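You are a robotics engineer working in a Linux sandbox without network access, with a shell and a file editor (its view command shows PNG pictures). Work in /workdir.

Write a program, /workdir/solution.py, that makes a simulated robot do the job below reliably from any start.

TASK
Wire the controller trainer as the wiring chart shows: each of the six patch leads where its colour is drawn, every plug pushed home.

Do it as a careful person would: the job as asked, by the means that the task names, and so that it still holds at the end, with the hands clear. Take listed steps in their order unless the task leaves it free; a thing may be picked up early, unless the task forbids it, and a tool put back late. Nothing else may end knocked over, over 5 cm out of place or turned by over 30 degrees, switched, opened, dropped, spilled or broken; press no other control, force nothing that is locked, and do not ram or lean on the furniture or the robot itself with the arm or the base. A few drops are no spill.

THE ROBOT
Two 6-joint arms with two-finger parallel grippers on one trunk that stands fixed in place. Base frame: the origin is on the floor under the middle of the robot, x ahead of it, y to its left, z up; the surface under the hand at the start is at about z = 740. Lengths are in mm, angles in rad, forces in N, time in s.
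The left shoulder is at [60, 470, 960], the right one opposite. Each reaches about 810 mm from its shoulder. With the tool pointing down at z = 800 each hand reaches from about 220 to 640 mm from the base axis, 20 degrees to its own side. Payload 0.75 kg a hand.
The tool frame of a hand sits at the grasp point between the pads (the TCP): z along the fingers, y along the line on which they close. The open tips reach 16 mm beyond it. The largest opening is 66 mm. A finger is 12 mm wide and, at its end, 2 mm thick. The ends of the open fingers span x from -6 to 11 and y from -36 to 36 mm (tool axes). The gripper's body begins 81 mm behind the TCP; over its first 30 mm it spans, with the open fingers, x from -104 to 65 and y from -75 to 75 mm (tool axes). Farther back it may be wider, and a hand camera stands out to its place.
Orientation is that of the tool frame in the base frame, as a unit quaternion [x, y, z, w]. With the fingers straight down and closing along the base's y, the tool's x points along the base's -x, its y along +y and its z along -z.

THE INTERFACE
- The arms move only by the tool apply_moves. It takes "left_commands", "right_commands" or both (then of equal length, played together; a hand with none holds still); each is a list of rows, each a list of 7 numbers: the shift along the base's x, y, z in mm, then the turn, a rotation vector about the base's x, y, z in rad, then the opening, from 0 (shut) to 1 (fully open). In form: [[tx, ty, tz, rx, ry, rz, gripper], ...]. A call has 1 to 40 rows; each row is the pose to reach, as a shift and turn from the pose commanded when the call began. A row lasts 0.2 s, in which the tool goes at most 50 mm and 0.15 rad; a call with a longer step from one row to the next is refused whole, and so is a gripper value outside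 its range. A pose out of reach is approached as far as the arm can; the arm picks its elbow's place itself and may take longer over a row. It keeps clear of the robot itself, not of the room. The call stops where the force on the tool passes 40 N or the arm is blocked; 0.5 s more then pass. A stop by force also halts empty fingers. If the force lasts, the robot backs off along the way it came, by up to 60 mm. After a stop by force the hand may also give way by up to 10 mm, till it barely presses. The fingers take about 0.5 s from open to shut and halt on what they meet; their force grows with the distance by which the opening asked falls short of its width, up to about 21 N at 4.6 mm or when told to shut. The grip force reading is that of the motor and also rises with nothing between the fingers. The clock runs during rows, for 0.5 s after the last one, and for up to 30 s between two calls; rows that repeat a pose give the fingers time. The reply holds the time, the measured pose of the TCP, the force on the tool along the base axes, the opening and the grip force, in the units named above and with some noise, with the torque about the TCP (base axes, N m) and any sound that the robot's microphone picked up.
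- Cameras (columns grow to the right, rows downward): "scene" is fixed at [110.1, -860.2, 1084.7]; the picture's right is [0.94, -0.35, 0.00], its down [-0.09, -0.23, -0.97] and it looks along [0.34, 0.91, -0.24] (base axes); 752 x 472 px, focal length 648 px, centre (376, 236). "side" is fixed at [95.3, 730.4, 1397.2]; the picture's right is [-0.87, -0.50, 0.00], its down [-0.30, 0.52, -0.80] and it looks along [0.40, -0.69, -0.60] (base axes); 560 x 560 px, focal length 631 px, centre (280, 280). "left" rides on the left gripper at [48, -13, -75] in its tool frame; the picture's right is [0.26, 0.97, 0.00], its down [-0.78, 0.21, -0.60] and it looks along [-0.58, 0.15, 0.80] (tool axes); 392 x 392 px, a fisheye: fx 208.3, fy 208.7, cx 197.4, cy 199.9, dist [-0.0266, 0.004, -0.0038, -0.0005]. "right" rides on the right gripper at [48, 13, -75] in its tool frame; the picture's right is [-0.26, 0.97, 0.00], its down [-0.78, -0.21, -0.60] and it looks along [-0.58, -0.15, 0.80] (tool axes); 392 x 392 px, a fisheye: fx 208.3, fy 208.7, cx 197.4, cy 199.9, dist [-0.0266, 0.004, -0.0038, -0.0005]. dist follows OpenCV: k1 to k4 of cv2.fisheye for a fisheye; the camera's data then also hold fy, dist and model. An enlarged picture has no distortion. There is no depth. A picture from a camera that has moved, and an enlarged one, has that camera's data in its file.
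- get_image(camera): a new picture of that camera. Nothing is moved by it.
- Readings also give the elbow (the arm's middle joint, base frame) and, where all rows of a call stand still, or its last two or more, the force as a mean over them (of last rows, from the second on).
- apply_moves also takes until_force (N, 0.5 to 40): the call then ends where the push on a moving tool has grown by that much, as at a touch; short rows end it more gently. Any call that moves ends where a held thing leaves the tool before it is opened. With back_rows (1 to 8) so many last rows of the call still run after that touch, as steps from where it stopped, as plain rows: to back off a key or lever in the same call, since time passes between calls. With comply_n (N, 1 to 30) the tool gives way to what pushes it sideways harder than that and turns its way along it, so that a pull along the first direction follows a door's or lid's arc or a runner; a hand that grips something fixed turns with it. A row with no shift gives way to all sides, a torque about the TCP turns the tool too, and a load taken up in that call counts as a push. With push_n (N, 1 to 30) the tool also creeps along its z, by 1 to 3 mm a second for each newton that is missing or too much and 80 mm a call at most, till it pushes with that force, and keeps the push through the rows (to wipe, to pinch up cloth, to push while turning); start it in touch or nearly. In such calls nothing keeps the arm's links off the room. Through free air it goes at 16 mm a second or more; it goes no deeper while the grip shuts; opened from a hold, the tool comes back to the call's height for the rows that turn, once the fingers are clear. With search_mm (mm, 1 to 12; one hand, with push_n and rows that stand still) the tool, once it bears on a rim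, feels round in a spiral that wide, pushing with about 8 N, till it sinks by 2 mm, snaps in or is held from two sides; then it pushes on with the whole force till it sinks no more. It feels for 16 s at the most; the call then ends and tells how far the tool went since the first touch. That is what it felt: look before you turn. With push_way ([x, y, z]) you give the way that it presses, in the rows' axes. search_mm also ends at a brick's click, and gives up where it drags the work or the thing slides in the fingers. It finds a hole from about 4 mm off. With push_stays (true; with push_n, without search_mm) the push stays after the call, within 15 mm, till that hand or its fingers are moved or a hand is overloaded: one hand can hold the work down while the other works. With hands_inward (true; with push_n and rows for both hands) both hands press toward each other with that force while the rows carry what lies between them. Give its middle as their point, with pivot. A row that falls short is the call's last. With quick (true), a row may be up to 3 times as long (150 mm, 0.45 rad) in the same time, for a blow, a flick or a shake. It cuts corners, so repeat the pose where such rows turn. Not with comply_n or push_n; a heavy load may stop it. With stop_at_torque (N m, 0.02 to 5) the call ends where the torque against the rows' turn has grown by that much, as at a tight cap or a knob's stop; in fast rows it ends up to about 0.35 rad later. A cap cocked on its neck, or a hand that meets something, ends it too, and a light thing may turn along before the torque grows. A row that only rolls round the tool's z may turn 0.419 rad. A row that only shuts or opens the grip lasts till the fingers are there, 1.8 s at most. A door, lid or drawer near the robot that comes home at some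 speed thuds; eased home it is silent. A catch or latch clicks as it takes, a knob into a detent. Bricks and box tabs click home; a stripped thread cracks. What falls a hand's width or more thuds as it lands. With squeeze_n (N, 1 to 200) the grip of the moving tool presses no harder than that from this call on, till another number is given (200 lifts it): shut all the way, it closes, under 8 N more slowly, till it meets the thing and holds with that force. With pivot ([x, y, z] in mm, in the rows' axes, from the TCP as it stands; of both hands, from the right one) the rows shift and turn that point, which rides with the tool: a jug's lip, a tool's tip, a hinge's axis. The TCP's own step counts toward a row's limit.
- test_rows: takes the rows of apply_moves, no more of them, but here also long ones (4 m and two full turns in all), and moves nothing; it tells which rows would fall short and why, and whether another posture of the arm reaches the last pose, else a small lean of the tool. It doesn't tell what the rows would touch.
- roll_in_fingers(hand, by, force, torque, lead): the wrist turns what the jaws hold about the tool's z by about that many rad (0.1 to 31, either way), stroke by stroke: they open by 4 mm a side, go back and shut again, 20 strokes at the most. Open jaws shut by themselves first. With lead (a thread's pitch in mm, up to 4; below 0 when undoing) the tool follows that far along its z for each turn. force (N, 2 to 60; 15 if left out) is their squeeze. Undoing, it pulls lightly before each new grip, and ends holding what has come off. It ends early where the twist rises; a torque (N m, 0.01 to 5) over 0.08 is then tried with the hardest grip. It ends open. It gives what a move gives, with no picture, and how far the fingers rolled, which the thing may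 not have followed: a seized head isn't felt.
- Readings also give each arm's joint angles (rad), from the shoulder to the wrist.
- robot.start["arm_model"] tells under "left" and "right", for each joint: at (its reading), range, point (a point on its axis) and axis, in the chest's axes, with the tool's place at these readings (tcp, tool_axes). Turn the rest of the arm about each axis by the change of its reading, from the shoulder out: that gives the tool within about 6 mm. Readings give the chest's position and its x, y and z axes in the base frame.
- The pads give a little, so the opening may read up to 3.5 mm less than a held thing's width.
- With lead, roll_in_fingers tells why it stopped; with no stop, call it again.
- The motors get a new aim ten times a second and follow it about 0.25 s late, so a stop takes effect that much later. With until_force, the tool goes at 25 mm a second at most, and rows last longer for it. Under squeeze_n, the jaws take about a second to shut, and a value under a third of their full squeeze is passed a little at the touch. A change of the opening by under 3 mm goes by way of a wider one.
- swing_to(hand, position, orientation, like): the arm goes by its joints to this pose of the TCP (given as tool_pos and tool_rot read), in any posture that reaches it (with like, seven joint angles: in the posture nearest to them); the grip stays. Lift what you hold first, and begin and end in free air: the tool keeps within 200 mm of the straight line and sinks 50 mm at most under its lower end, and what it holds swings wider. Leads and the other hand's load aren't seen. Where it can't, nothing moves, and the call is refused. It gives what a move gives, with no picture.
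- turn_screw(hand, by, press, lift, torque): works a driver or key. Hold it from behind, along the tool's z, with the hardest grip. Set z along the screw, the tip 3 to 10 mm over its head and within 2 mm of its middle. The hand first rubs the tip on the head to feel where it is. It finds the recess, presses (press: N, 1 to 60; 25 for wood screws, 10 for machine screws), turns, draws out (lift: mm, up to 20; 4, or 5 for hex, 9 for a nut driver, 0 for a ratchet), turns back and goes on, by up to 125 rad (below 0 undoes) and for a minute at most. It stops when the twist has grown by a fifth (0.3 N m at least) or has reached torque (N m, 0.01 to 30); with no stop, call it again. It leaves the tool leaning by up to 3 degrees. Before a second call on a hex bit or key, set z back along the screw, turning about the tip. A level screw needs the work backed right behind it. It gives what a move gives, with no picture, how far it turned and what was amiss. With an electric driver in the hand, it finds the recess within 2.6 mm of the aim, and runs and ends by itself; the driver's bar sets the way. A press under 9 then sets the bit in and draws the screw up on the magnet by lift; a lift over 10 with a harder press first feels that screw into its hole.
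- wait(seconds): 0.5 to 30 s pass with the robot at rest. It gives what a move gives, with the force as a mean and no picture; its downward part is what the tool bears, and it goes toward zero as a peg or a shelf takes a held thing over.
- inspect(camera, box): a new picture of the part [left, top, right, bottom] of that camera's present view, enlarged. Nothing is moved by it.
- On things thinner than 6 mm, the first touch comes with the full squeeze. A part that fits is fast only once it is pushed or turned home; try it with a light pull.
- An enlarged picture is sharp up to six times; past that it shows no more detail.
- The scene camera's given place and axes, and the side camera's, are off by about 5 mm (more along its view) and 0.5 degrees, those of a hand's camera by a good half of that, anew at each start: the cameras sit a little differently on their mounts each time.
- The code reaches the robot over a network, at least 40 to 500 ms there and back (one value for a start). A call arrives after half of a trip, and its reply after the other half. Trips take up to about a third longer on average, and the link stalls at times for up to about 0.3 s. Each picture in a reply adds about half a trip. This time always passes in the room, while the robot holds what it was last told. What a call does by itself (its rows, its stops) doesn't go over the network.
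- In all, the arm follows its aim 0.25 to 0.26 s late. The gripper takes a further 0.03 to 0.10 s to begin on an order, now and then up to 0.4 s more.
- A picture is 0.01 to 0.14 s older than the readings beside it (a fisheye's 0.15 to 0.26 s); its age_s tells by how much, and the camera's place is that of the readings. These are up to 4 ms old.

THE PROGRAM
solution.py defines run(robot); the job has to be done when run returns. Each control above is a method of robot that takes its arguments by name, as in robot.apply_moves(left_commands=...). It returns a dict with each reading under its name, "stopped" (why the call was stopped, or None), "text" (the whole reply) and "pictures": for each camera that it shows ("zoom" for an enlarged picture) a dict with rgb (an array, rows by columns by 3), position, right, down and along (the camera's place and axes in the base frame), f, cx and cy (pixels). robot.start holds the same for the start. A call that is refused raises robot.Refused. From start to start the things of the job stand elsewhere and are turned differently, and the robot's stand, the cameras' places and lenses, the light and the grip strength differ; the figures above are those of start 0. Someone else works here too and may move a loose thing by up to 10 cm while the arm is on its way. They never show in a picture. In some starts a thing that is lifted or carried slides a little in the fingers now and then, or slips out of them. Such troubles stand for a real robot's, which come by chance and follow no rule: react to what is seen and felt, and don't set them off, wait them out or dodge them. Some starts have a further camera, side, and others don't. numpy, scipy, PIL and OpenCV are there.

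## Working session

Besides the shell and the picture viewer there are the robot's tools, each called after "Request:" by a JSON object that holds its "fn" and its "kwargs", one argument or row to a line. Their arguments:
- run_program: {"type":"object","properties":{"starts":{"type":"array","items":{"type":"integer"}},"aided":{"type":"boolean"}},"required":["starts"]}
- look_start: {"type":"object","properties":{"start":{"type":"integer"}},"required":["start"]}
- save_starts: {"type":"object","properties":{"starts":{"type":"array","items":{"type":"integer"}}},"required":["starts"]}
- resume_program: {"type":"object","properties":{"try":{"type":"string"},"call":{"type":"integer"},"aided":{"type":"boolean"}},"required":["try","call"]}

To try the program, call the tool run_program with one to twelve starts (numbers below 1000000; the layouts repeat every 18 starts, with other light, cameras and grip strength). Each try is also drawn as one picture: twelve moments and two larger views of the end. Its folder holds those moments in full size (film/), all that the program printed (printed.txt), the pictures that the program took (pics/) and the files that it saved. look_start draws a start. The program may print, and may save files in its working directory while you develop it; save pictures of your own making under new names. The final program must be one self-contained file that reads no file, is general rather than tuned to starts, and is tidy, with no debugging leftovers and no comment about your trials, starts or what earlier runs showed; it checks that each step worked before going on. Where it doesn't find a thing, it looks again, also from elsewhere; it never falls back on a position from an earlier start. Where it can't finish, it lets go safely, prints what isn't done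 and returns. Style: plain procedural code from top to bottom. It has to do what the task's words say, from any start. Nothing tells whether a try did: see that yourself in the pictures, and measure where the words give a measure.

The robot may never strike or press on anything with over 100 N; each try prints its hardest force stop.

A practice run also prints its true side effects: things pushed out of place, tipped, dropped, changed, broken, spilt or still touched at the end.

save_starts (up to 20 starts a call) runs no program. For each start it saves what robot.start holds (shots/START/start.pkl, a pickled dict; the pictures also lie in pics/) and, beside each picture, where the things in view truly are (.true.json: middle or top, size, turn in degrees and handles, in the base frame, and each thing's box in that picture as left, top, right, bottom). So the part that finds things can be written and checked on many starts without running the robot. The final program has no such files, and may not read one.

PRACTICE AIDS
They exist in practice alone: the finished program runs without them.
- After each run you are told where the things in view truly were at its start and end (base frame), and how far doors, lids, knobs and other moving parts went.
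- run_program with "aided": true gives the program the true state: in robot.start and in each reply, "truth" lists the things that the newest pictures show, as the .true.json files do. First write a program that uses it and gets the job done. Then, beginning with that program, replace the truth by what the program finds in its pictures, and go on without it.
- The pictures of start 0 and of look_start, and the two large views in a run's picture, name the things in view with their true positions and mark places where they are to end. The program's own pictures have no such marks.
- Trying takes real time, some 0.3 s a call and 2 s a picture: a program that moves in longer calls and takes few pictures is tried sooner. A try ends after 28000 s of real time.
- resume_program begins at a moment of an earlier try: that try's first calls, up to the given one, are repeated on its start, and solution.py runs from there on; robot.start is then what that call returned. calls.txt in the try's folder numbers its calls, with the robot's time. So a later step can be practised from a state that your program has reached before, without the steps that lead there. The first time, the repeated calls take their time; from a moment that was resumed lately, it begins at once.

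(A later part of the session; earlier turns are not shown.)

```bash
cd /workdir; ls; ls dev; wc -l dev/p*.py; cat solution.py; cat dev/p1.py
```

```text
dev
pics
runs
shots
solution.py
start0
tmp
__pycache__
aims.py
brief.py
cal.pkl
cal.py
cal2.py
calls.py
dbg.py
fake.py
fr.py
log.py
mont.py
p1.py
p2.py
p3.py
p4.py
p5.py
p5_old.py
p6.py
p6_old.py
pushes.py
pushes2.py
rec.py
resume.txt
v1.py
v10.py
v11.py
v12.py
v2.py
v3.py
v4.py
v5.py
v6.py
v7.py
v8.py
v9.py
  366 dev/p1.py
  209 dev/p2.py
  128 dev/p3.py
   56 dev/p4.py
  273 dev/p5.py
  226 dev/p5_old.py
  214 dev/p6.py
  182 dev/p6_old.py
   10 dev/pushes.py
   12 dev/pushes2.py
 1676 total
import sys, pickle, os, time, glob, traceback; sys.path.insert(0,'/workdir/dev')
from p6 import *
from rec import Rec, restore
def run(robot):
    robot=Rec(robot); begin(robot); state['logger']=robot.logger
    if not restore(robot):
        ok=find_trainer(); log('trainer',ok,state['panel'][0],state.get('rms'))
        state['wiring']=read_chart(min(SIDE,key=lambda h:length(pose(h)[0]-state['panel'][0]))); state['note'].clear()
        survey(); robot.wait(seconds=0.5); robot.snap('surveyed')
    try:
      for colour in ('yellow','black','blue','white','red','green'):
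        sockets=state['wiring'][colour]; state['tried']=[]
        for k in range(7):
            if all(s in state['seated'] for s in sockets): break
            n=len(state['seated']); advance(colour,sockets); robot.shot(f'{colour}{k}'); robot.wait(seconds=0.5); robot.snap(f'{colour} {k} {len(state["seated"])}')
      for hand in SIDE:
        park(OTHER[hand])
        for slant,off in ((0.75,-40),(0.9,40),(0.4,0)):
            t=state['panel'][0]+[off,60*SIDE[hand],10]; o=view_poses(hand,t,260,(slant,slant+.15))
            if o and travel(hand,o[0],table_z()+220): log('final',view=look(hand,around(t,130)),panel=state['panel'])
      park(hand); robot.shot('end')
    except Exception: log(traceback.format_exc())
    finally: print(len(state['seated']),sorted(set(range(12))-set(state['seated'])),round(time.process_time())); robot.save()
"""Wires the controller trainer with six patch leads, as its wiring chart shows."""
import itertools

import cv2
import numpy as np
from scipy.optimize import least_squares, linear_sum_assignment
from scipy.spatial.transform import Rotation

UP = np.array([0.0, 0.0, 1.0])
FLAT = np.array([1.0, 1.0, 0.0])
SIDE = {"left": 1, "right": -1}
OTHER = {"left": "right", "right": "left"}
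OPENING = 66.0

JOINT_LOW = np.array([-1.9, -1.7, 0.45, -2.95, 0.2, -2.95])
JOINT_HIGH = np.array([1.9, 1.17, 3.0, 2.95, 2.13, 2.95])
FRICTION = np.array([0.002, 0.015, 0.005, 0.002, 0.002, 0.002])  # lag of each joint behind its aim
UPPER_ARM, ELBOW_BEND, FOREARM, HAND_LENGTH = 305.85, 0.196, 300.0, 199.7
FINGER = ((-3, 9, 2.5, 16), (-9, 14, 7, -2), (-14, 18, 12, -18), (-19, 23, 17, -35), (-28, 31, 21, -58),
          (-22, 22, 21, -75))  # sections: least x, greatest x, thickness, z

TABLE_Z, TRAINER_HEIGHT = 740.0, 50.0
TRAINER_MIDDLE, TRAINER_HALF = np.array([6.5, 0, -25]), np.array([94.5, 134, 25])
RING = 9.0
# Sockets in the panel's frame: the far row from left to right, then the near row.
SOCKETS = np.array([[x, (2.5 - column) * 42, 0] for x in (46.0, -46.0) for column in range(6)])
CHART_SCALE, CHART_LEAN = 1.03, np.radians(60)
CHART_MIDDLE, CHART_HALF = np.array([-14, 0, -10]), np.array([158, 218, 14])  # the sheet, from its drawing

PLUG = np.array([(0, 0.7), (2, 1.6), (13.99, 1.6), (14, 5.2), (15, 6.05), (44, 6.05), (47, 3.8), (57, 2.6)])  # radius by length
WOOD = (0.14, -0.24, 2.4)  # tints of the table
# The leads against the wood: red less green, blue less green, least and greatest lightness.
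COLOURS = {"red": (0.75, 0.13, -0.6, 0.3), "blue": (-0.52, 0.72, -0.6, 0.3), "yellow": (0.05, -0.82, -0.5, 0.4),
           "black": (-0.11, 0.15, -2, -0.3), "white": (-0.12, 0.15, 0.08, 2), "green": (-0.78, -0.23, -0.6, 0.3)}
PAD, GRIP_AT = np.array([0.4, 0, 11]), 35  # where the pads grip: in the tool frame, and from the plug's tip
READY_ANGLE = np.radians(51)  # between the fingers and the pin
READY_ANGLES = READY_ANGLE + np.radians([-15, -10, -5, 0, 5, 11])
GRASP_GAP, RELEASE_GAP = 26.0, 23.0
SLACK = 235  # how far from its seated plug a lead's other end can lie undisturbed
STEP = 1.5  # mm for each pixel of a top view

state = {}
#DEBUG
def log(*a, **k):
    if state.get('logger'): state['logger'](*a, **k)
#END


# ---------------------------------------------------------------- geometry

def length(v):
    return np.linalg.norm(v, axis=-1)


def unit(v):
    return np.asarray(v, float) / (length(v)[..., None] + 1e-12)


def turn(vector):
    return cv2.Rodrigues(np.array(vector, float))[0]


def turn_of(matrix):
    return Rotation.from_matrix(matrix).as_rotvec()


def turn_onto(a, b):
    """The least turn that takes direction a to direction b."""
    normal = np.cross(a, b)
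    return turn(unit(normal) * np.arctan2(length(normal), a @ b))


def about_z(a):
    c, s = np.cos(a), np.sin(a)
    return np.array([[c, -s, 0], [s, c, 0], [0, 0, 1]])


def about_y(a):
    c, s = np.cos(a), np.sin(a)
    return np.array([[c, 0, s], [0, 1, 0], [-s, 0, c]])


def wrap(a):
    return (a + np.pi) % (2 * np.pi) - np.pi


def heading(v):
    return np.arctan2(v[1], v[0])


def box_distance(points, half):
    outside = np.abs(points) - half
    return length(np.maximum(outside, 0)) + np.minimum(outside.max(-1), 0)


# ---------------------------------------------------------------- the arms

def shoulder(hand):
    return np.array([60.0, 470.0 * SIDE[hand], 960.0])


def arm_links(hand, q):
    """Elbow, wrist and tool axes at these joint angles."""
    s = -SIDE[hand]
    waist = about_z(s * q[0])
    elbow = shoulder(hand) + UPPER_ARM * (waist @ about_y(q[1] + ELBOW_BEND))[:, 2]
    forearm = waist @ about_y(q[1] + q[2])
    axes = forearm @ about_z(s * q[3]) @ about_y(q[4]) @ about_z(s * q[5])
    return elbow, elbow + FOREARM * forearm[:, 2], axes


def forward(hand, q):
    _, wrist, axes = arm_links(hand, q)
    return wrist + HAND_LENGTH * axes[:, 2], axes


def inverse(hand, place, axes, like=None):
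    """Joint angles for a tool pose, or as near as the arm reaches: with the wrist bent forward, or nearest to like."""
    s = -SIDE[hand]
    w = place - HAND_LENGTH * axes[:, 2] - shoulder(hand)
    d = np.clip(length(w), 60, UPPER_ARM + FOREARM - 0.1)
    lift = np.arccos((UPPER_ARM ** 2 + d * d - FOREARM ** 2) / (2 * UPPER_ARM * d))
    bend = np.arccos((UPPER_ARM ** 2 + FOREARM ** 2 - d * d) / (2 * UPPER_ARM * FOREARM))
    q = [s * heading(w), np.arctan2(np.hypot(w[0], w[1]), w[2]) - lift - ELBOW_BEND, np.pi - bend + ELBOW_BEND]
    m = (about_z(s * q[0]) @ about_y(q[1] + q[2])).T @ axes
    wrist = np.array([s * np.arctan2(m[1, 2], m[0, 2]), np.arccos(np.clip(m[2, 2], -1, 1)),
                      s * np.arctan2(m[2, 1], -m[2, 0])])
    if like is not None:
        options = [like[3:] + wrap(w - like[3:]) for w in (wrist, wrist * [1, -1, 1] + [np.pi, 0, np.pi])]
        wrist = min(options, key=lambda w: np.abs(w - like[3:]).sum())
    return np.r_[q, wrist]


def joint_room(q):
    """How far these joint angles stay inside the range in which the arm works well."""
    return np.minimum(q - JOINT_LOW, JOINT_HIGH - q).min()


def read_pose(hand):
    reading = state["reading"]
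    return np.array(reading[hand + "_tool_pos"]), Rotation.from_quat(reading[hand + "_tool_rot"]).as_matrix()


def read_joints(hand):
    return inverse(hand, *read_pose(hand), np.delete(state["reading"][hand + "_joint angles"], 2))


def joints(hand):
    """The joint angles as they truly are, by the calibration."""
    return read_joints(hand) + state["offsets"][hand][:6]


def pose(hand):
    return forward(hand, joints(hand))


def width(hand):
    return state["reading"][hand + "_gripper_width"]


# ---------------------------------------------------------------- keeping clear

def hand_points(hand, gap):
    """Points on the outside of the hand, in its tool frame. The first four are the fingertips."""
    fingers = [(x, side * (gap / 2 + thick), z) for x0, x1, thick, z in FINGER for x in (x0, x1) for side in (1, -1)]
    rail = itertools.product((-23, 20), np.arange(-75, 76, 15), (-77, -110))
    bracket = [(x, y, z) for x, z in ((-103, -93), (-118, -123), (-66, -112), (-40, -105)) for y in (-21, 0, 21)]
    lens = [(x, y - 13 * SIDE[hand], z) for x, z in ((63, -83), (56, -70), (40, -75), (54, -95)) for y in (-13, 0, 13)]
    wrist = itertools.product((-35, 35), (-35, 35), (-140, -200))
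    return np.array([*fingers, *rail, *bracket, *lens, *wrist], float)


def free_space(points):
    """Distance of points from the trainer, its seated plugs, the chart and the robot's own stand."""
    middle, axes = state["panel"]
    local = (points - middle) @ axes
    distances = [box_distance(local - TRAINER_MIDDLE, TRAINER_HALF),
                 box_distance(points - [-25, 0, 735], [200, 900, 100])]
    distances += [length((points - shoulder(hand)) * FLAT) - 100 for hand in SIDE]
    distances += [box_distance(local - SOCKETS[socket], [0, 0, 48]) - 6 for socket in state["seated"]]
    middle, axes, half = state["chart"]
    distances.append(box_distance((points - middle) @ axes, half))
    return np.min(distances, axis=0)


def table_z():
    return state["panel"][0][2] - TRAINER_HEIGHT


def clearance(hand, q, gap, skip=0):
    """How far the arm stays from everything known, leaving out the first points of the hand."""
    elbow, wrist, axes = arm_links(hand, q)
    points = wrist + (hand_points(hand, gap)[skip:] + HAND_LENGTH * UP) @ axes.T
    forearm = np.linspace(wrist, elbow, 8)[:4]
    return min(free_space(points).min(), points[:, 2].min() - table_z(), free_space(forearm).min() - 40)


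def plan_path(hand, goal, gap, height=0.0):
    """Joint angles that lead up to a clear height, across and down to the goal; None if there are none."""
    start = joints(hand)
    (p0, a0), (p1, a1) = forward(hand, start), forward(hand, goal)
    untilted = [turn_onto(a[:, 2], -UP) @ a for a in (a0, a1)]
    spin = wrap(heading(untilted[1][:, 0]) - heading(untilted[0][:, 0]))
    room = min(0, joint_room(start), joint_room(goal)) - 0.06
    needed = min(25, clearance(hand, start, gap) - 2, clearance(hand, goal, gap) - 2)
    for rise, dip, lap in itertools.product((0, 50, 110), (0, 0.6, 2.5), (0, -np.sign(spin))):
        top = max(height, min(p0[2], p1[2])) + rise
        q0, q1 = p0 + UP * max(0, top - p0[2]), p1 + UP * max(0, top - p1[2])
        angle = spin + 2 * np.pi * lap
        steps = int(max(length(q1 - q0) / 30, abs(angle) / 0.12, length(a1[:, 2] - a0[:, 2]) / 0.1)) + 2
        poses = [(p, a0) for p in np.linspace(p0, q0, int((q0[2] - p0[2]) / 25) + 2)[1:]]
        for t in np.linspace(0, 1, steps)[1:]:
            way = unit((1 - t) * a0[:, 2] + t * a1[:, 2] - dip * np.sin(np.pi * t) * UP)
            poses.append((q0 + t * (q1 - q0), turn_onto(-UP, way) @ about_z(t * angle) @ untilted[0]))
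        poses += [(p, a1) for p in np.linspace(q1, p1, int((q1[2] - p1[2]) / 25) + 2)[1:]]
        path = [start]
        for place, axes in poses:
            q = inverse(hand, place, axes, path[-1])
            if joint_room(np.r_[q[:2], max(q[2], 1), q[3:]]) < room or clearance(hand, q, gap) < needed:
                break
            if q[2] < JOINT_LOW[2] + room:
                reach = UPPER_ARM + FOREARM - 7
                wrist = place - HAND_LENGTH * axes[:, 2] - shoulder(hand)
                q = inverse(hand, place - unit(wrist) * (length(wrist) - reach), axes, path[-1])
            path.append(q)
        else:
            if np.abs(path[-1] - goal).max() < 0.3:
                return np.array(path[1:-1] + [goal])
    return None


# ---------------------------------------------------------------- moving

def send(hand, aims, **options):
    """Plays tool poses, counted from the pose that is read; tells whether all of them ran."""
    base = read_pose(hand)
    for first in range(0, len(aims), 40):
        part = aims[first:first + 40]
        rows = [np.r_[place - base[0], turn_of(axes @ base[1].T), state["gap"][hand] / OPENING].tolist()
                for place, axes in part]
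        state["reading"] = state["robot"].apply_moves(**{hand + "_commands": rows}, **options)
        if state["reading"]["stopped"]:
            return False
        base = part[-1]
    return True


def follow(hand, path, **options):
    """Runs through joint angles. Each joint is led by its friction, and let off at the end."""
    path = np.vstack([joints(hand), path]) - state["offsets"][hand][:6]
    led = path[1:] + FRICTION * np.clip(np.diff(path, axis=0) / 0.0005, -1, 1)
    corners = [path[0], *led, led[-1], led[-1], led[-1], path[-1]]
    aims = []
    for a, b in zip(corners, corners[1:]):
        for steps in itertools.count(1):
            poses = [forward(hand, q) for q in np.linspace(a, b, steps + 1)]
            if all(length(p[0] - n[0]) < 45 and length(turn_of(p[1] @ n[1].T)) < 0.145 for p, n in zip(poses, poses[1:])):
                break
        aims += poses[1:]
    return send(hand, aims, **options)


def glide(hand, place, axes=None, step=15.0, **options):
    """Moves the tool along a straight line."""
    p0, a0 = pose(hand)
    swing = np.zeros(3) if axes is None else turn_of(axes @ a0.T)
    path = [joints(hand)]
    for t in np.linspace(0, 1, int(length(place - p0) / step) + 2)[1:]:
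        path.append(inverse(hand, p0 + t * (place - p0), turn(t * swing) @ a0, path[-1]))
    return follow(hand, path[1:], **options)


def travel(hand, goal, height=0.0):
    """Takes the arm through free air to these joint angles; tells whether it got there."""
    for _ in range(3):
        path = plan_path(hand, goal, state["gap"][hand], height)
        if path is None:
            place, axes = pose(hand)
            if place[2] < table_z() + 200:
                glide(hand, place * FLAT + UP * (table_z() + 210), step=30)
            path = np.linspace(joints(hand), goal, 30)[1:]
            path = [inverse(hand, p + UP * max(0, 25 - clearance(hand, q, OPENING)), a, q)
                    for q in path[:-1] for p, a in [forward(hand, q)]] + [goal]
            state['note'].append('joint path')
        follow(hand, path)
        (place, axes), (wanted, wanted_axes) = pose(hand), forward(hand, goal)
        if length(place - wanted) < 30 and length(turn_of(axes @ wanted_axes.T)) < 0.15:
            return True
    return False


def set_gap(hand, gap):
    state["gap"][hand] = gap
    send(hand, [read_pose(hand)] * 2)


def park(hand):
    """Takes a hand out of the way, high up before its own shoulder."""
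    goal = inverse(hand, shoulder(hand) + [270, -20 * SIDE[hand], 60], about_y(np.pi))
    if length(pose(hand)[0] - forward(hand, goal)[0]) > 40:
        travel(hand, goal, table_z() + 220)


# ---------------------------------------------------------------- pictures

def mount(hand, shift):
    """Place and axes (as columns: right, down, along) of a hand's camera in its tool frame."""
    swing = about_z(np.radians(-15 * SIDE[hand]))
    return swing @ [50.0, 0, -75] + shift, swing @ about_y(-0.6435) @ about_z(np.pi / 2)


def camera_pose(hand, read, offsets):
    place, axes = forward(hand, read + offsets[:6])
    eye, camera = mount(hand, offsets[6:])
    return place + axes @ eye, axes @ camera


def look(hand, points):
    """An enlarged picture from the hand's camera that just takes in these points."""
    place, axes = camera_pose(hand, read_joints(hand), state["offsets"][hand])
    centre, focus, size = state["lens"][hand]
    d = unit((points - place) @ axes)
    pixels = centre + focus * np.minimum(np.arccos(d[:, 2:]), 0.75) * unit(d[:, :2])
    half = np.clip(np.ptp(pixels, axis=0).max() / 2, size / 12, size / 3.6)
    middle = np.clip((pixels.min(0) + pixels.max(0)) / 2, half + size / 9, size - half - size / 9)
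    picture = state["robot"].inspect(camera=hand, box=[int(v) for v in np.r_[middle - half, middle + half]])
    picture = picture["pictures"]["zoom"]
    return dict(hand=hand, read=read_joints(hand), gap=width(hand), place=place, axes=axes, rgb=picture["rgb"],
                f=picture["f"], centre=np.array([picture["cx"], picture["cy"]]))


def around(point, radius):
    """Points on a level circle."""
    angles = np.arange(8) * np.pi / 4
    return point + radius * np.c_[np.cos(angles), np.sin(angles), 0 * angles]


def view_poses(hand, target, distance, slants=(0, 0.25, 0.5, 0.75)):
    """Joint angles from which the hand's camera looks down on a point, the handiest first."""
    eye, camera = mount(hand, 0)
    sight = camera @ unit([0, -0.22, 1])
    away = unit((target - shoulder(hand)) * FLAT)
    now, options = joints(hand), []
    for slant, spin in itertools.product(slants, np.arange(16) * np.pi / 8):
        line = np.sin(slant) * away - np.cos(slant) * UP
        axes = turn(line * spin) @ turn_onto(sight, line)
        q = inverse(hand, target - distance * line - axes @ eye, axes)
        if joint_room(q) > 0.1 and clearance(hand, q, OPENING) > 60:
            options.append((8 * slant + np.abs(q - now) @ [1, 1, 1, 0.5, 0.5, 0.5], q))
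    return [q for _, q in sorted(options, key=lambda option: option[0])]


def project(view, points):
    p = (points - view["place"]) @ view["axes"]
    return view["centre"] + view["f"] * p[..., :2] / np.maximum(p[..., 2:], 1e-3)


def rays(view, pixels):
    flat = (pixels - view["centre"]) / view["f"]
    return unit(np.concatenate([flat, np.ones_like(flat[..., :1])], -1) @ view["axes"].T)


def sample(image, pixels):
    """Image values at a two-dimensional array of pixel places."""
    p = np.clip(pixels - 0.5, -5, 5000).astype(np.float32)
    return cv2.remap(image, p[..., 0], p[..., 1], cv2.INTER_LINEAR)
```

```bash
cd /workdir; cat dev/p2.py dev/p3.py
```

```text
from p1 import *
#CUT


def outline_mask(view, solids):
    """A mask of the picture: 0 where one of these convex solids, given by its corners, lies."""
    mask = np.ones(view["rgb"].shape[:2], np.uint8)
    for corners in solids:
        hull = cv2.convexHull(np.clip(project(view, np.array(corners, float)), -9000, 9000).astype(np.int32))
        cv2.fillConvexPoly(mask, hull, 0)
    return mask


def in_sight(view, margin=0.025):
    """A mask of the picture: 1 where the hand's own fingers do not hide the room."""
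    eye, camera = mount(view["hand"], state["offsets"][view["hand"]][6:])
    solids = [[(x, side * (view["gap"] / 2 + y), z) for x0, x1, thick, z in part for x in (x0, x1) for y in (0, thick)]
              for side in (1, -1) for part in (FINGER[:4], FINGER[3:])]
    solids.append(list(itertools.product((-25, 22), (-60, 60), (-72, -78))))
    mask = outline_mask(dict(view, place=eye, axes=camera), solids)
    return (cv2.distanceTransform(mask, cv2.DIST_L2, 3) > margin * view["f"]).astype(np.float32)


def flatten(view, middle, axes, half, step, shown=1):
    """A plane as seen square on, with a mask of what is in sight. Rows run along its x, columns along its y."""
    x, y = (step * np.arange(-int(h / step), int(h / step) + 1) for h in half)
    pixels = project(view, middle + x[:, None, None] * axes[:, 0] + y[None, :, None] * axes[:, 1])
    shrink = step * view["f"] / length(middle - view["place"])
    image = cv2.GaussianBlur(view["rgb"].astype(np.float32), (0, 0), max(0.3, 0.35 * shrink))
    return sample(image, pixels), (sample(in_sight(view) * shown, pixels) > 0.99).astype(np.float32)


def edges_along(values):
    """For each row of samples: where it changes most, as a fraction of the row, and by how much."""
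    rows = np.arange(len(values))
    k = np.clip(values.argmax(1), 1, values.shape[1] - 2)
    before, peak, after = values[rows, k - 1], values[rows, k], values[rows, k + 1]
    shift = np.clip(0.5 * (before - after) / np.minimum(before - 2 * peak + after, -1e-9), -1, 1)
    return (k + shift + 1) / (values.shape[1] + 1), peak


# ---------------------------------------------------------------- the trainer

def contrast(image, mask):
    """Local light and dark of a flattened picture, whatever the exposure."""
    grey = np.log(image.mean(-1) + 8)
    around = cv2.GaussianBlur(grey * mask, (0, 0), 5) / (cv2.GaussianBlur(mask, (0, 0), 5) + 1e-6)
    return cv2.GaussianBlur(np.tanh(3 * (grey - around)) * mask, (0, 0), 0.8)


def drawn_panel():
    """The trainer's top as it is known before it has been seen: light fields with dark rings."""
    x, y = np.meshgrid(np.arange(-100, 101, 2.0), np.arange(-134, 135, 2.0), indexing="ij")
    image = np.where((np.abs(x) > 31) & (np.abs(x) < 86) & (np.abs(y) < 125), 200, 130)
    image[(np.abs(x) > 58) & (np.abs(x) < 83) & (np.abs(y) < 120)] = 140
    for socket in SOCKETS:
        image[np.hypot(x - socket[0], y - socket[1]) < RING] = 55
    return contrast(image[..., None].astype(np.float32), np.ones(x.shape, np.float32))


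def match_panel(view, middle, axes, reach, swing):
    """Slides and turns the panel's pattern over the picture, near a pose; gives the best pose."""
    pattern = state["pattern"]
    half = np.array(pattern.shape) - 1.0 + reach
    best = (-np.inf, middle, axes)
    for angle in np.arange(-swing, swing + 0.01, 0.04):
        turned = axes @ about_z(angle)
        image, mask = flatten(view, middle, turned, half, 2)
        covered = cv2.matchTemplate(mask, pattern ** 2, cv2.TM_CCORR) + 0.1 * (pattern ** 2).sum()
        scores = cv2.matchTemplate(contrast(image, mask), pattern, cv2.TM_CCORR) / covered ** 0.75
        if scores.max() > best[0]:
            shift = 2 * (np.array(np.unravel_index(scores.argmax(), scores.shape)) - np.array(scores.shape) // 2)
            best = (scores.max(), middle + turned[:, :2] @ shift, turned)
    return best[1:]


def likeness(view, middle, axes):
    """How well the picture agrees with the panel's pattern at this pose, from -1 to 1."""
    image, mask = flatten(view, middle, axes, np.array(state["pattern"].shape) - 1.0, 2)
    seen, pattern = contrast(image, mask), state["pattern"] * mask
    return (seen * pattern).sum() / np.sqrt((seen ** 2).sum() * (pattern ** 2).sum() + 1e-6)


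def fit_rings(view, middle, axes, reaches=(6, 4, 2.5, 2), stiff=0.02):
    """Refines the panel's pose on the rims of its rings; also gives the share of each rim that fits."""
    outward = np.tile([about_z(a)[:, 0] for a in np.arange(32) * np.pi / 16], (12, 1))
    centres = np.repeat(SOCKETS, 32, 0)
    grey = cv2.GaussianBlur(view["rgb"].astype(np.float32).mean(-1), (0, 0), 0.7)
    mask = in_sight(view)
    pivot = SOCKETS[np.argmin(length((middle + SOCKETS @ axes.T - view["place"]) @ view["axes"][:, :2]))]

    def moved(x):
        turned = turn(x[3:] / 100) @ axes
        return middle + axes @ pivot - turned @ pivot + x[:3], turned

    def misfit(x, index, directions, weight):
        m, a = moved(x)
        eye, d = (view["place"] - m) @ a, directions @ a
        return np.r_[weight * (length(eye - d * eye[2] / d[:, 2:] - centres[index]) - RING), stiff * x * np.repeat([0.2, 1], 3)]

    x = np.zeros(6)
    for reach in reaches:
        m, a = moved(x)
        radii = np.r_[RING + np.linspace(-reach, reach, 21), RING - 3, RING + 2.5]
        pixels = project(view, m + (centres[:, None] + radii[:, None] * outward[:, None]) @ a.T)
        values = sample(grey, pixels) + 5
        where, _ = edges_along(values[:, 2:21] - values[:, :19])
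        dark, light = np.minimum(values[:, 21], values[:, :11].min(1)), values[:, [20, 22]].max(1)
        index = np.flatnonzero((sample(mask, pixels).min(1) > 0.99) & (light > 1.5 * dark))
        span = (pixels[:, 20] - pixels[:, 0])[index]
        rim = index, rays(view, pixels[index, 0] + where[index, None] * span), np.minimum(1, length(span) / (3 * reach))
        x = least_squares(misfit, x, args=rim, loss="cauchy", f_scale=reach / 8).x
    return (*moved(x), np.bincount(index[np.abs(misfit(x, *rim)[:-6]) < 0.4] // 32, minlength=12) / 32)


def locate_panel(view, middle, axes, reach, swing):
    """The panel's pose in a picture, with the share of each ring's rim that fits and its likeness."""
    middle, axes, _ = fit_rings(view, *match_panel(view, middle, axes, reach, swing), reaches=(6, 4))
    options = []
    for columns in (0, -1, 1, -2, 2):
        found = fit_rings(view, middle + 42 * columns * axes[:, 1], axes, reaches=(3, 2))
        options.append((*found, likeness(view, *found[:2])))
    return max(options, key=lambda option: option[3] + 0.05 * option[2].sum())


def calibrate(sightings):
    """Finds the joints' offsets, the cameras' places on the hands and the trainer's pose from rings that were seen."""
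    spread = np.tile([0.015, 0.008, 0.008, 0.04, 0.025, 0.025, 3, 3, 3], 2)

    def unpack(x):
        offsets = dict(zip(SIDE, (x[4:] * spread).reshape(2, 9)))
        return offsets, (x[:3] + UP * (TABLE_Z + TRAINER_HEIGHT), about_z(x[3] / 100))

    def misfit(x):
        offsets, (middle, axes) = unpack(x)
        errors = [x[4:], x[2:3] / 4]
        for hand, read, sockets, directions in sightings:
            eye, camera = camera_pose(hand, read, offsets[hand])
            errors.append(np.cross(middle + SOCKETS[sockets] @ axes.T - eye, directions @ camera.T).ravel() / 0.8)
        return np.concatenate(errors)

    middle, axes = state["panel"]
    guess = np.r_[middle[:2], 0, 100 * heading(axes[:, 0]), np.zeros(18)]
    state["offsets"], state["panel"] = unpack(least_squares(misfit, guess, loss="soft_l1", f_scale=2).x)
    state['rms']=np.sqrt(np.mean(misfit(least_squares(misfit, guess, loss="soft_l1", f_scale=2).x)[19:]**2))*.8


def sight_trainer(hand, q, middle, axes, reach, swing, rings):
    """Looks at the trainer from these joint angles; gives the picture and what it shows, if so many rings are in it."""
    if not travel(hand, q, table_z() + 160):
        return None
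    view = look(hand, around(middle, 130 + reach))
    middle, axes, shares, alike = locate_panel(view, middle, axes, reach + 10, swing)
    state['views'].append((view, middle, axes, shares, alike))
    sockets = np.flatnonzero(shares > 0.6)
    return (view, middle, axes, sockets) if alike > 0.7 and len(sockets) >= rings and axes[2, 2] > 0.98 else None


def find_trainer():
    """Finds the trainer, learns its look and calibrates both arms on it; tells whether that worked."""
    state["pattern"] = drawn_panel()
    level = TABLE_Z + TRAINER_HEIGHT
    places = [("right", 440, -20), ("right", 440, -170), ("left", 440, 110), ("left", 420, 270), ("right", 420, -330)]
    while places:
        hand, x, y = places.pop(0)
        park(OTHER[hand])
        target = np.array([x, y, level])
        options = view_poses(hand, target, 370)
        found = options and sight_trainer(hand, options[0], target, np.eye(3), 170, 0.52, 6)
        for q in (view_poses(hand, found[1], 320)[:5] if found else []):
            if len(found[3]) < 12:
                found = sight_trainer(hand, q, found[1], found[2], 60, 0.08, 12) or found
        if found and len(found[3]) == 12:
            break
    else:
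        return False
    state["panel"] = found[1] * FLAT + level * UP, about_z(heading(found[2][:, 0]))
    sightings, flats = [], []
    for hand in (hand, OTHER[hand]):
        park(OTHER[hand])
        visited = [joints(hand)]
        for distance, slant in ((300, 0.25), (250, 0.5), (260, 0), (230, 0.75), (280, 0.25), (240, 0.5), (0, 0)):
            if found:
                view, middle, axes, sockets = found
                directions = unit(middle + SOCKETS[sockets] @ axes.T - view["place"]) @ view["axes"]
                sightings.append((view["hand"], view["read"], sockets, directions))
                calibrate(sightings)
                flats.append(flatten(view, middle, axes, np.array(state["pattern"].shape) - 1.0, 2))
                state["pattern"] = sum(contrast(*flat) for flat in flats) / np.maximum(sum(m for _, m in flats), 1)
            options = distance and view_poses(hand, state["panel"][0], distance, (slant, slant + 0.25))
            found = None
            if options:
                visited.append(max(options, key=lambda q: min(np.abs(q - v).sum() for v in visited)))
                found = sight_trainer(hand, visited[-1], *state["panel"], 45, 0.08, 6)
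        if sum(sighting[0] == hand for sighting in sightings) < 3:
            return False
    state['sightings']=sightings
    return True


def begin(robot):
    level = TABLE_Z + TRAINER_HEIGHT
    state.clear()
    state.update(robot=robot, reading=robot.start, gap={hand: OPENING for hand in SIDE},
                 offsets={hand: np.zeros(9) for hand in SIDE}, seated={}, wood={}, loose={}, tried=[], views=[], note=[],
                 panel=(np.array([450.0, 0, level]), np.eye(3)),
                 chart=(np.array([800.0, 0, 800]), np.eye(3), np.array([160.0, 350, 250])))
    state["lens"] = {hand: ([picture["cx"], picture["cy"]], picture["f"], len(picture["rgb"]))
                     for hand, picture in robot.start.get("pictures", {}).items()}
from p2 import *
#CUT


# ---------------------------------------------------------------- seeing plugs

def tints(rgb):
    """Red against green, blue against green and lightness, as logarithms."""
    log = np.log(rgb + np.float32(10))
    return np.stack([log[..., 0] - log[..., 1], log[..., 2] - log[..., 1], 0.5 * log.mean(-1)], -1)


def box_corners(middle, axes, half):
    return middle + np.array(list(itertools.product(*zip(-half, half)))) @ axes.T


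def top_view(view, middle, radius):
    """The level plane through a point from above: tints against the wood, and a mask of where loose things show."""
    panel, axes = state["panel"]
    solids = [box_corners(panel + axes @ (SOCKETS[socket] + 22 * UP), axes, np.array([7, 7, 24]))
              for socket in state["seated"]]
    on_table = middle[2] < panel[2] - 20
    if on_table:
        solids += [box_corners(panel + axes @ TRAINER_MIDDLE, axes, TRAINER_HALF + 2), box_corners(*state["chart"])]
    image, mask = flatten(view, middle, np.eye(3), (radius, radius), STEP, outline_mask(view, solids))
    image = tints(image)
    if on_table and mask.sum() > 0.3 * mask.size:
        state["wood"].setdefault(view["hand"], []).append(np.median(image[mask > 0], axis=0))
    image -= np.median(state["wood"].get(view["hand"], [WOOD]), axis=0)
    light = np.where(mask > 0, image[..., 2], np.median(image[mask > 0, 2]) if mask.any() else 0)
    image[..., 2] -= cv2.medianBlur(np.clip(128 + 128 * light, 0, 255).astype(np.uint8), 45) / 128 - 1
    return image, mask


def share_of(colour, image):
    """How much each pixel looks like a lead of this colour, from 0 to 1."""
    tint, (least, greatest) = np.float32(COLOURS[colour][:2]), COLOURS[colour][2:]
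    chroma, light = image[..., :2], image[..., 2]
    amount = np.clip(chroma @ tint / (tint @ tint), 0, 2)
    stray = length(chroma - amount[..., None] * tint) / (0.12 + 0.15 * length(tint))
    return np.minimum(amount, 1) * np.exp(-stray ** 2) * np.clip(1 + np.minimum(light - least, greatest - light) / 0.12, 0, 1)


def plug_pattern(angle):
    """Weights that add up to 1 over a lying plug, and to less over a cable or a broad patch of its colour."""
    x, y = np.meshgrid(*[STEP * np.arange(-28, 29)] * 2, indexing="ij")
    s, across = 30 - x * np.cos(angle) - y * np.sin(angle), np.abs(y * np.cos(angle) - x * np.sin(angle))
    parts = ((0.45, 15, 44, 0, 3), (0.45, 15, 44, 3, 5.3), (0.2, 46, 62, 0, 2), (-0.6, 2, 11.5, 2.5, 8),
             (-0.2, 2, 11.5, 0, 2.5), (-0.8, 12, 44, 8.5, 12), (-0.3, 50, 62, 5, 9))
    masks = [(weight, (s0 <= s) & (s <= s1) & (a0 <= across) & (across < a1)) for weight, s0, s1, a0, a1 in parts]
    return sum(weight * mask / mask.sum() for weight, mask in masks).astype(np.float32) / 1.1


def spot_plugs(view, colour, middle, radius):
    """Likely plugs of a colour that lie level about a point: their score, tip and pin direction, the best first."""
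    image, mask = top_view(view, middle, radius)
    share = share_of(colour, image)
    angles = np.arange(36) * np.pi / 18
    scores = np.array([cv2.filter2D(share * mask, -1, np.maximum(pattern, 0))
                       + cv2.filter2D(np.maximum(share * mask, 0.2 - mask), -1, np.minimum(pattern, 0))
                       for pattern in map(plug_pattern, angles)])
    best, found = scores.max(0), []
    while best.max() > 0.25 and len(found) < 4:
        row, column = np.unravel_index(best.argmax(), best.shape)
        pin = about_z(angles[scores[:, row, column].argmax()])[:, 0]
        place = middle + STEP * np.array([row - len(best) // 2, column - len(best) // 2, 0])
        found.append((best.max(), place + 30 * pin, pin))
        ends = [(int(column + k * pin[1] / STEP), int(row + k * pin[0] / STEP)) for k in (-22, 18)]
        cv2.line(best, *ends, 0, int(18 / STEP))
    return found


def plug_outline(tip, pin, eye, last):
    """Points on a plug's outline as seen from an eye, up to a distance from its tip, and their outward directions."""
    side = unit(np.cross(pin, eye - tip))
    front = np.cross(side, pin)
    s = np.r_[3:12, 16:44, 44.8, 45.5, 46.2, 49:57]
    s = s[s < last, None]
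    radius = np.interp(s, *PLUG.T)
    slope = np.interp(s + 0.5, *PLUG.T) - np.interp(s - 0.5, *PLUG.T)
    arc = np.radians(np.r_[-60:61:8])[:, None]
    points = [tip - s * pin + radius * side, tip - s * pin - radius * side,
              tip - 14 * pin + 5.2 * (np.sin(arc) * side + np.cos(arc) * front), tip + np.c_[[-0.4, 0, 0.4]] * side]
    return np.vstack(points), unit(np.vstack([slope * pin + side, slope * pin - side, np.tile(pin, (len(arc) + 3, 1))]))


def fit_plug(view, tip, pin, last=57, reaches=(4, 2, 1, 0.7), firm=(0.03, 0.05)):
    """Fits a plug's outline to the picture, holding its distance and its pitch as firmly as told.

    Gives the share of the outline that fits, the tip and the pin's direction.
    """
    if "tints" not in view:
        rgb = view["rgb"].astype(np.float32) + 20
        view.update(tints=cv2.GaussianBlur(tints(rgb) * np.float32([1, 1, 2.5]), (0, 0), 0.9), mask=in_sight(view, 0.005))
    eye = view["place"]
    sight = unit(tip - 25 * pin - eye)
    side = unit(np.cross(pin, sight))
    frame = np.array([side, np.cross(sight, side), sight])
    hold = np.array([0.01, 0.01, firm[0], 0.01, firm[1]])

    def moved(x):
        way = unit(pin + (x[3] * side + x[4] * np.cross(side, pin)) / 25)
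        return tip - 25 * pin + x[:3] @ frame + 25 * way, way

    def errors(x, edges, normals):
        return ((project(view, plug_outline(*moved(x), eye, last)[0]) - edges) * normals).sum(1)

    x = np.zeros(5)
    for reach in reaches:
        points, outward = plug_outline(*moved(x), eye, last)
        offsets = np.linspace(-1, 1, int(12 * reach) + 5)
        pixels = project(view, points[:, None] + reach * offsets[:, None] * outward[:, None])
        values = sample(view["tints"], pixels)
        where, strength = edges_along(length(values[:, 2:] - values[:, :-2]) * np.exp(-0.5 * offsets[1:-1] ** 2))
        span = pixels[:, -1] - pixels[:, 0]
        seen = sample(view["mask"], pixels).min(1) > 0.99
        edges = pixels[:, 0] + where[:, None] * span, 2 * reach * span / (length(span)[:, None] ** 2 + 1e-6)
        weight = np.clip(strength / 0.045, 0, 1) * seen
        error = errors(x, *edges)
        slopes = np.transpose([(errors(x + step, *edges) - error) / 0.01 for step in 0.01 * np.eye(5)])
        change = np.zeros(5)
        for scale in reach / np.array([2, 3, 4, 6, 6, 6]):
            trust = slopes.T * weight ** 2 / (1 + ((error + slopes @ change) / scale) ** 2)
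            change = -np.linalg.solve(trust @ slopes + np.diag(hold ** 2), trust @ error + hold ** 2 * x)
        x = x + change
    fits = (np.abs(errors(x, *edges)) < 0.25) & (weight > 0.4)
    sides = fits[:-19].sum() / max(seen[:-19].sum(), 0.5 * len(seen[:-19]))
    return (0.6 * sides + 0.4 * fits[-19:].mean(), *moved(x))
```

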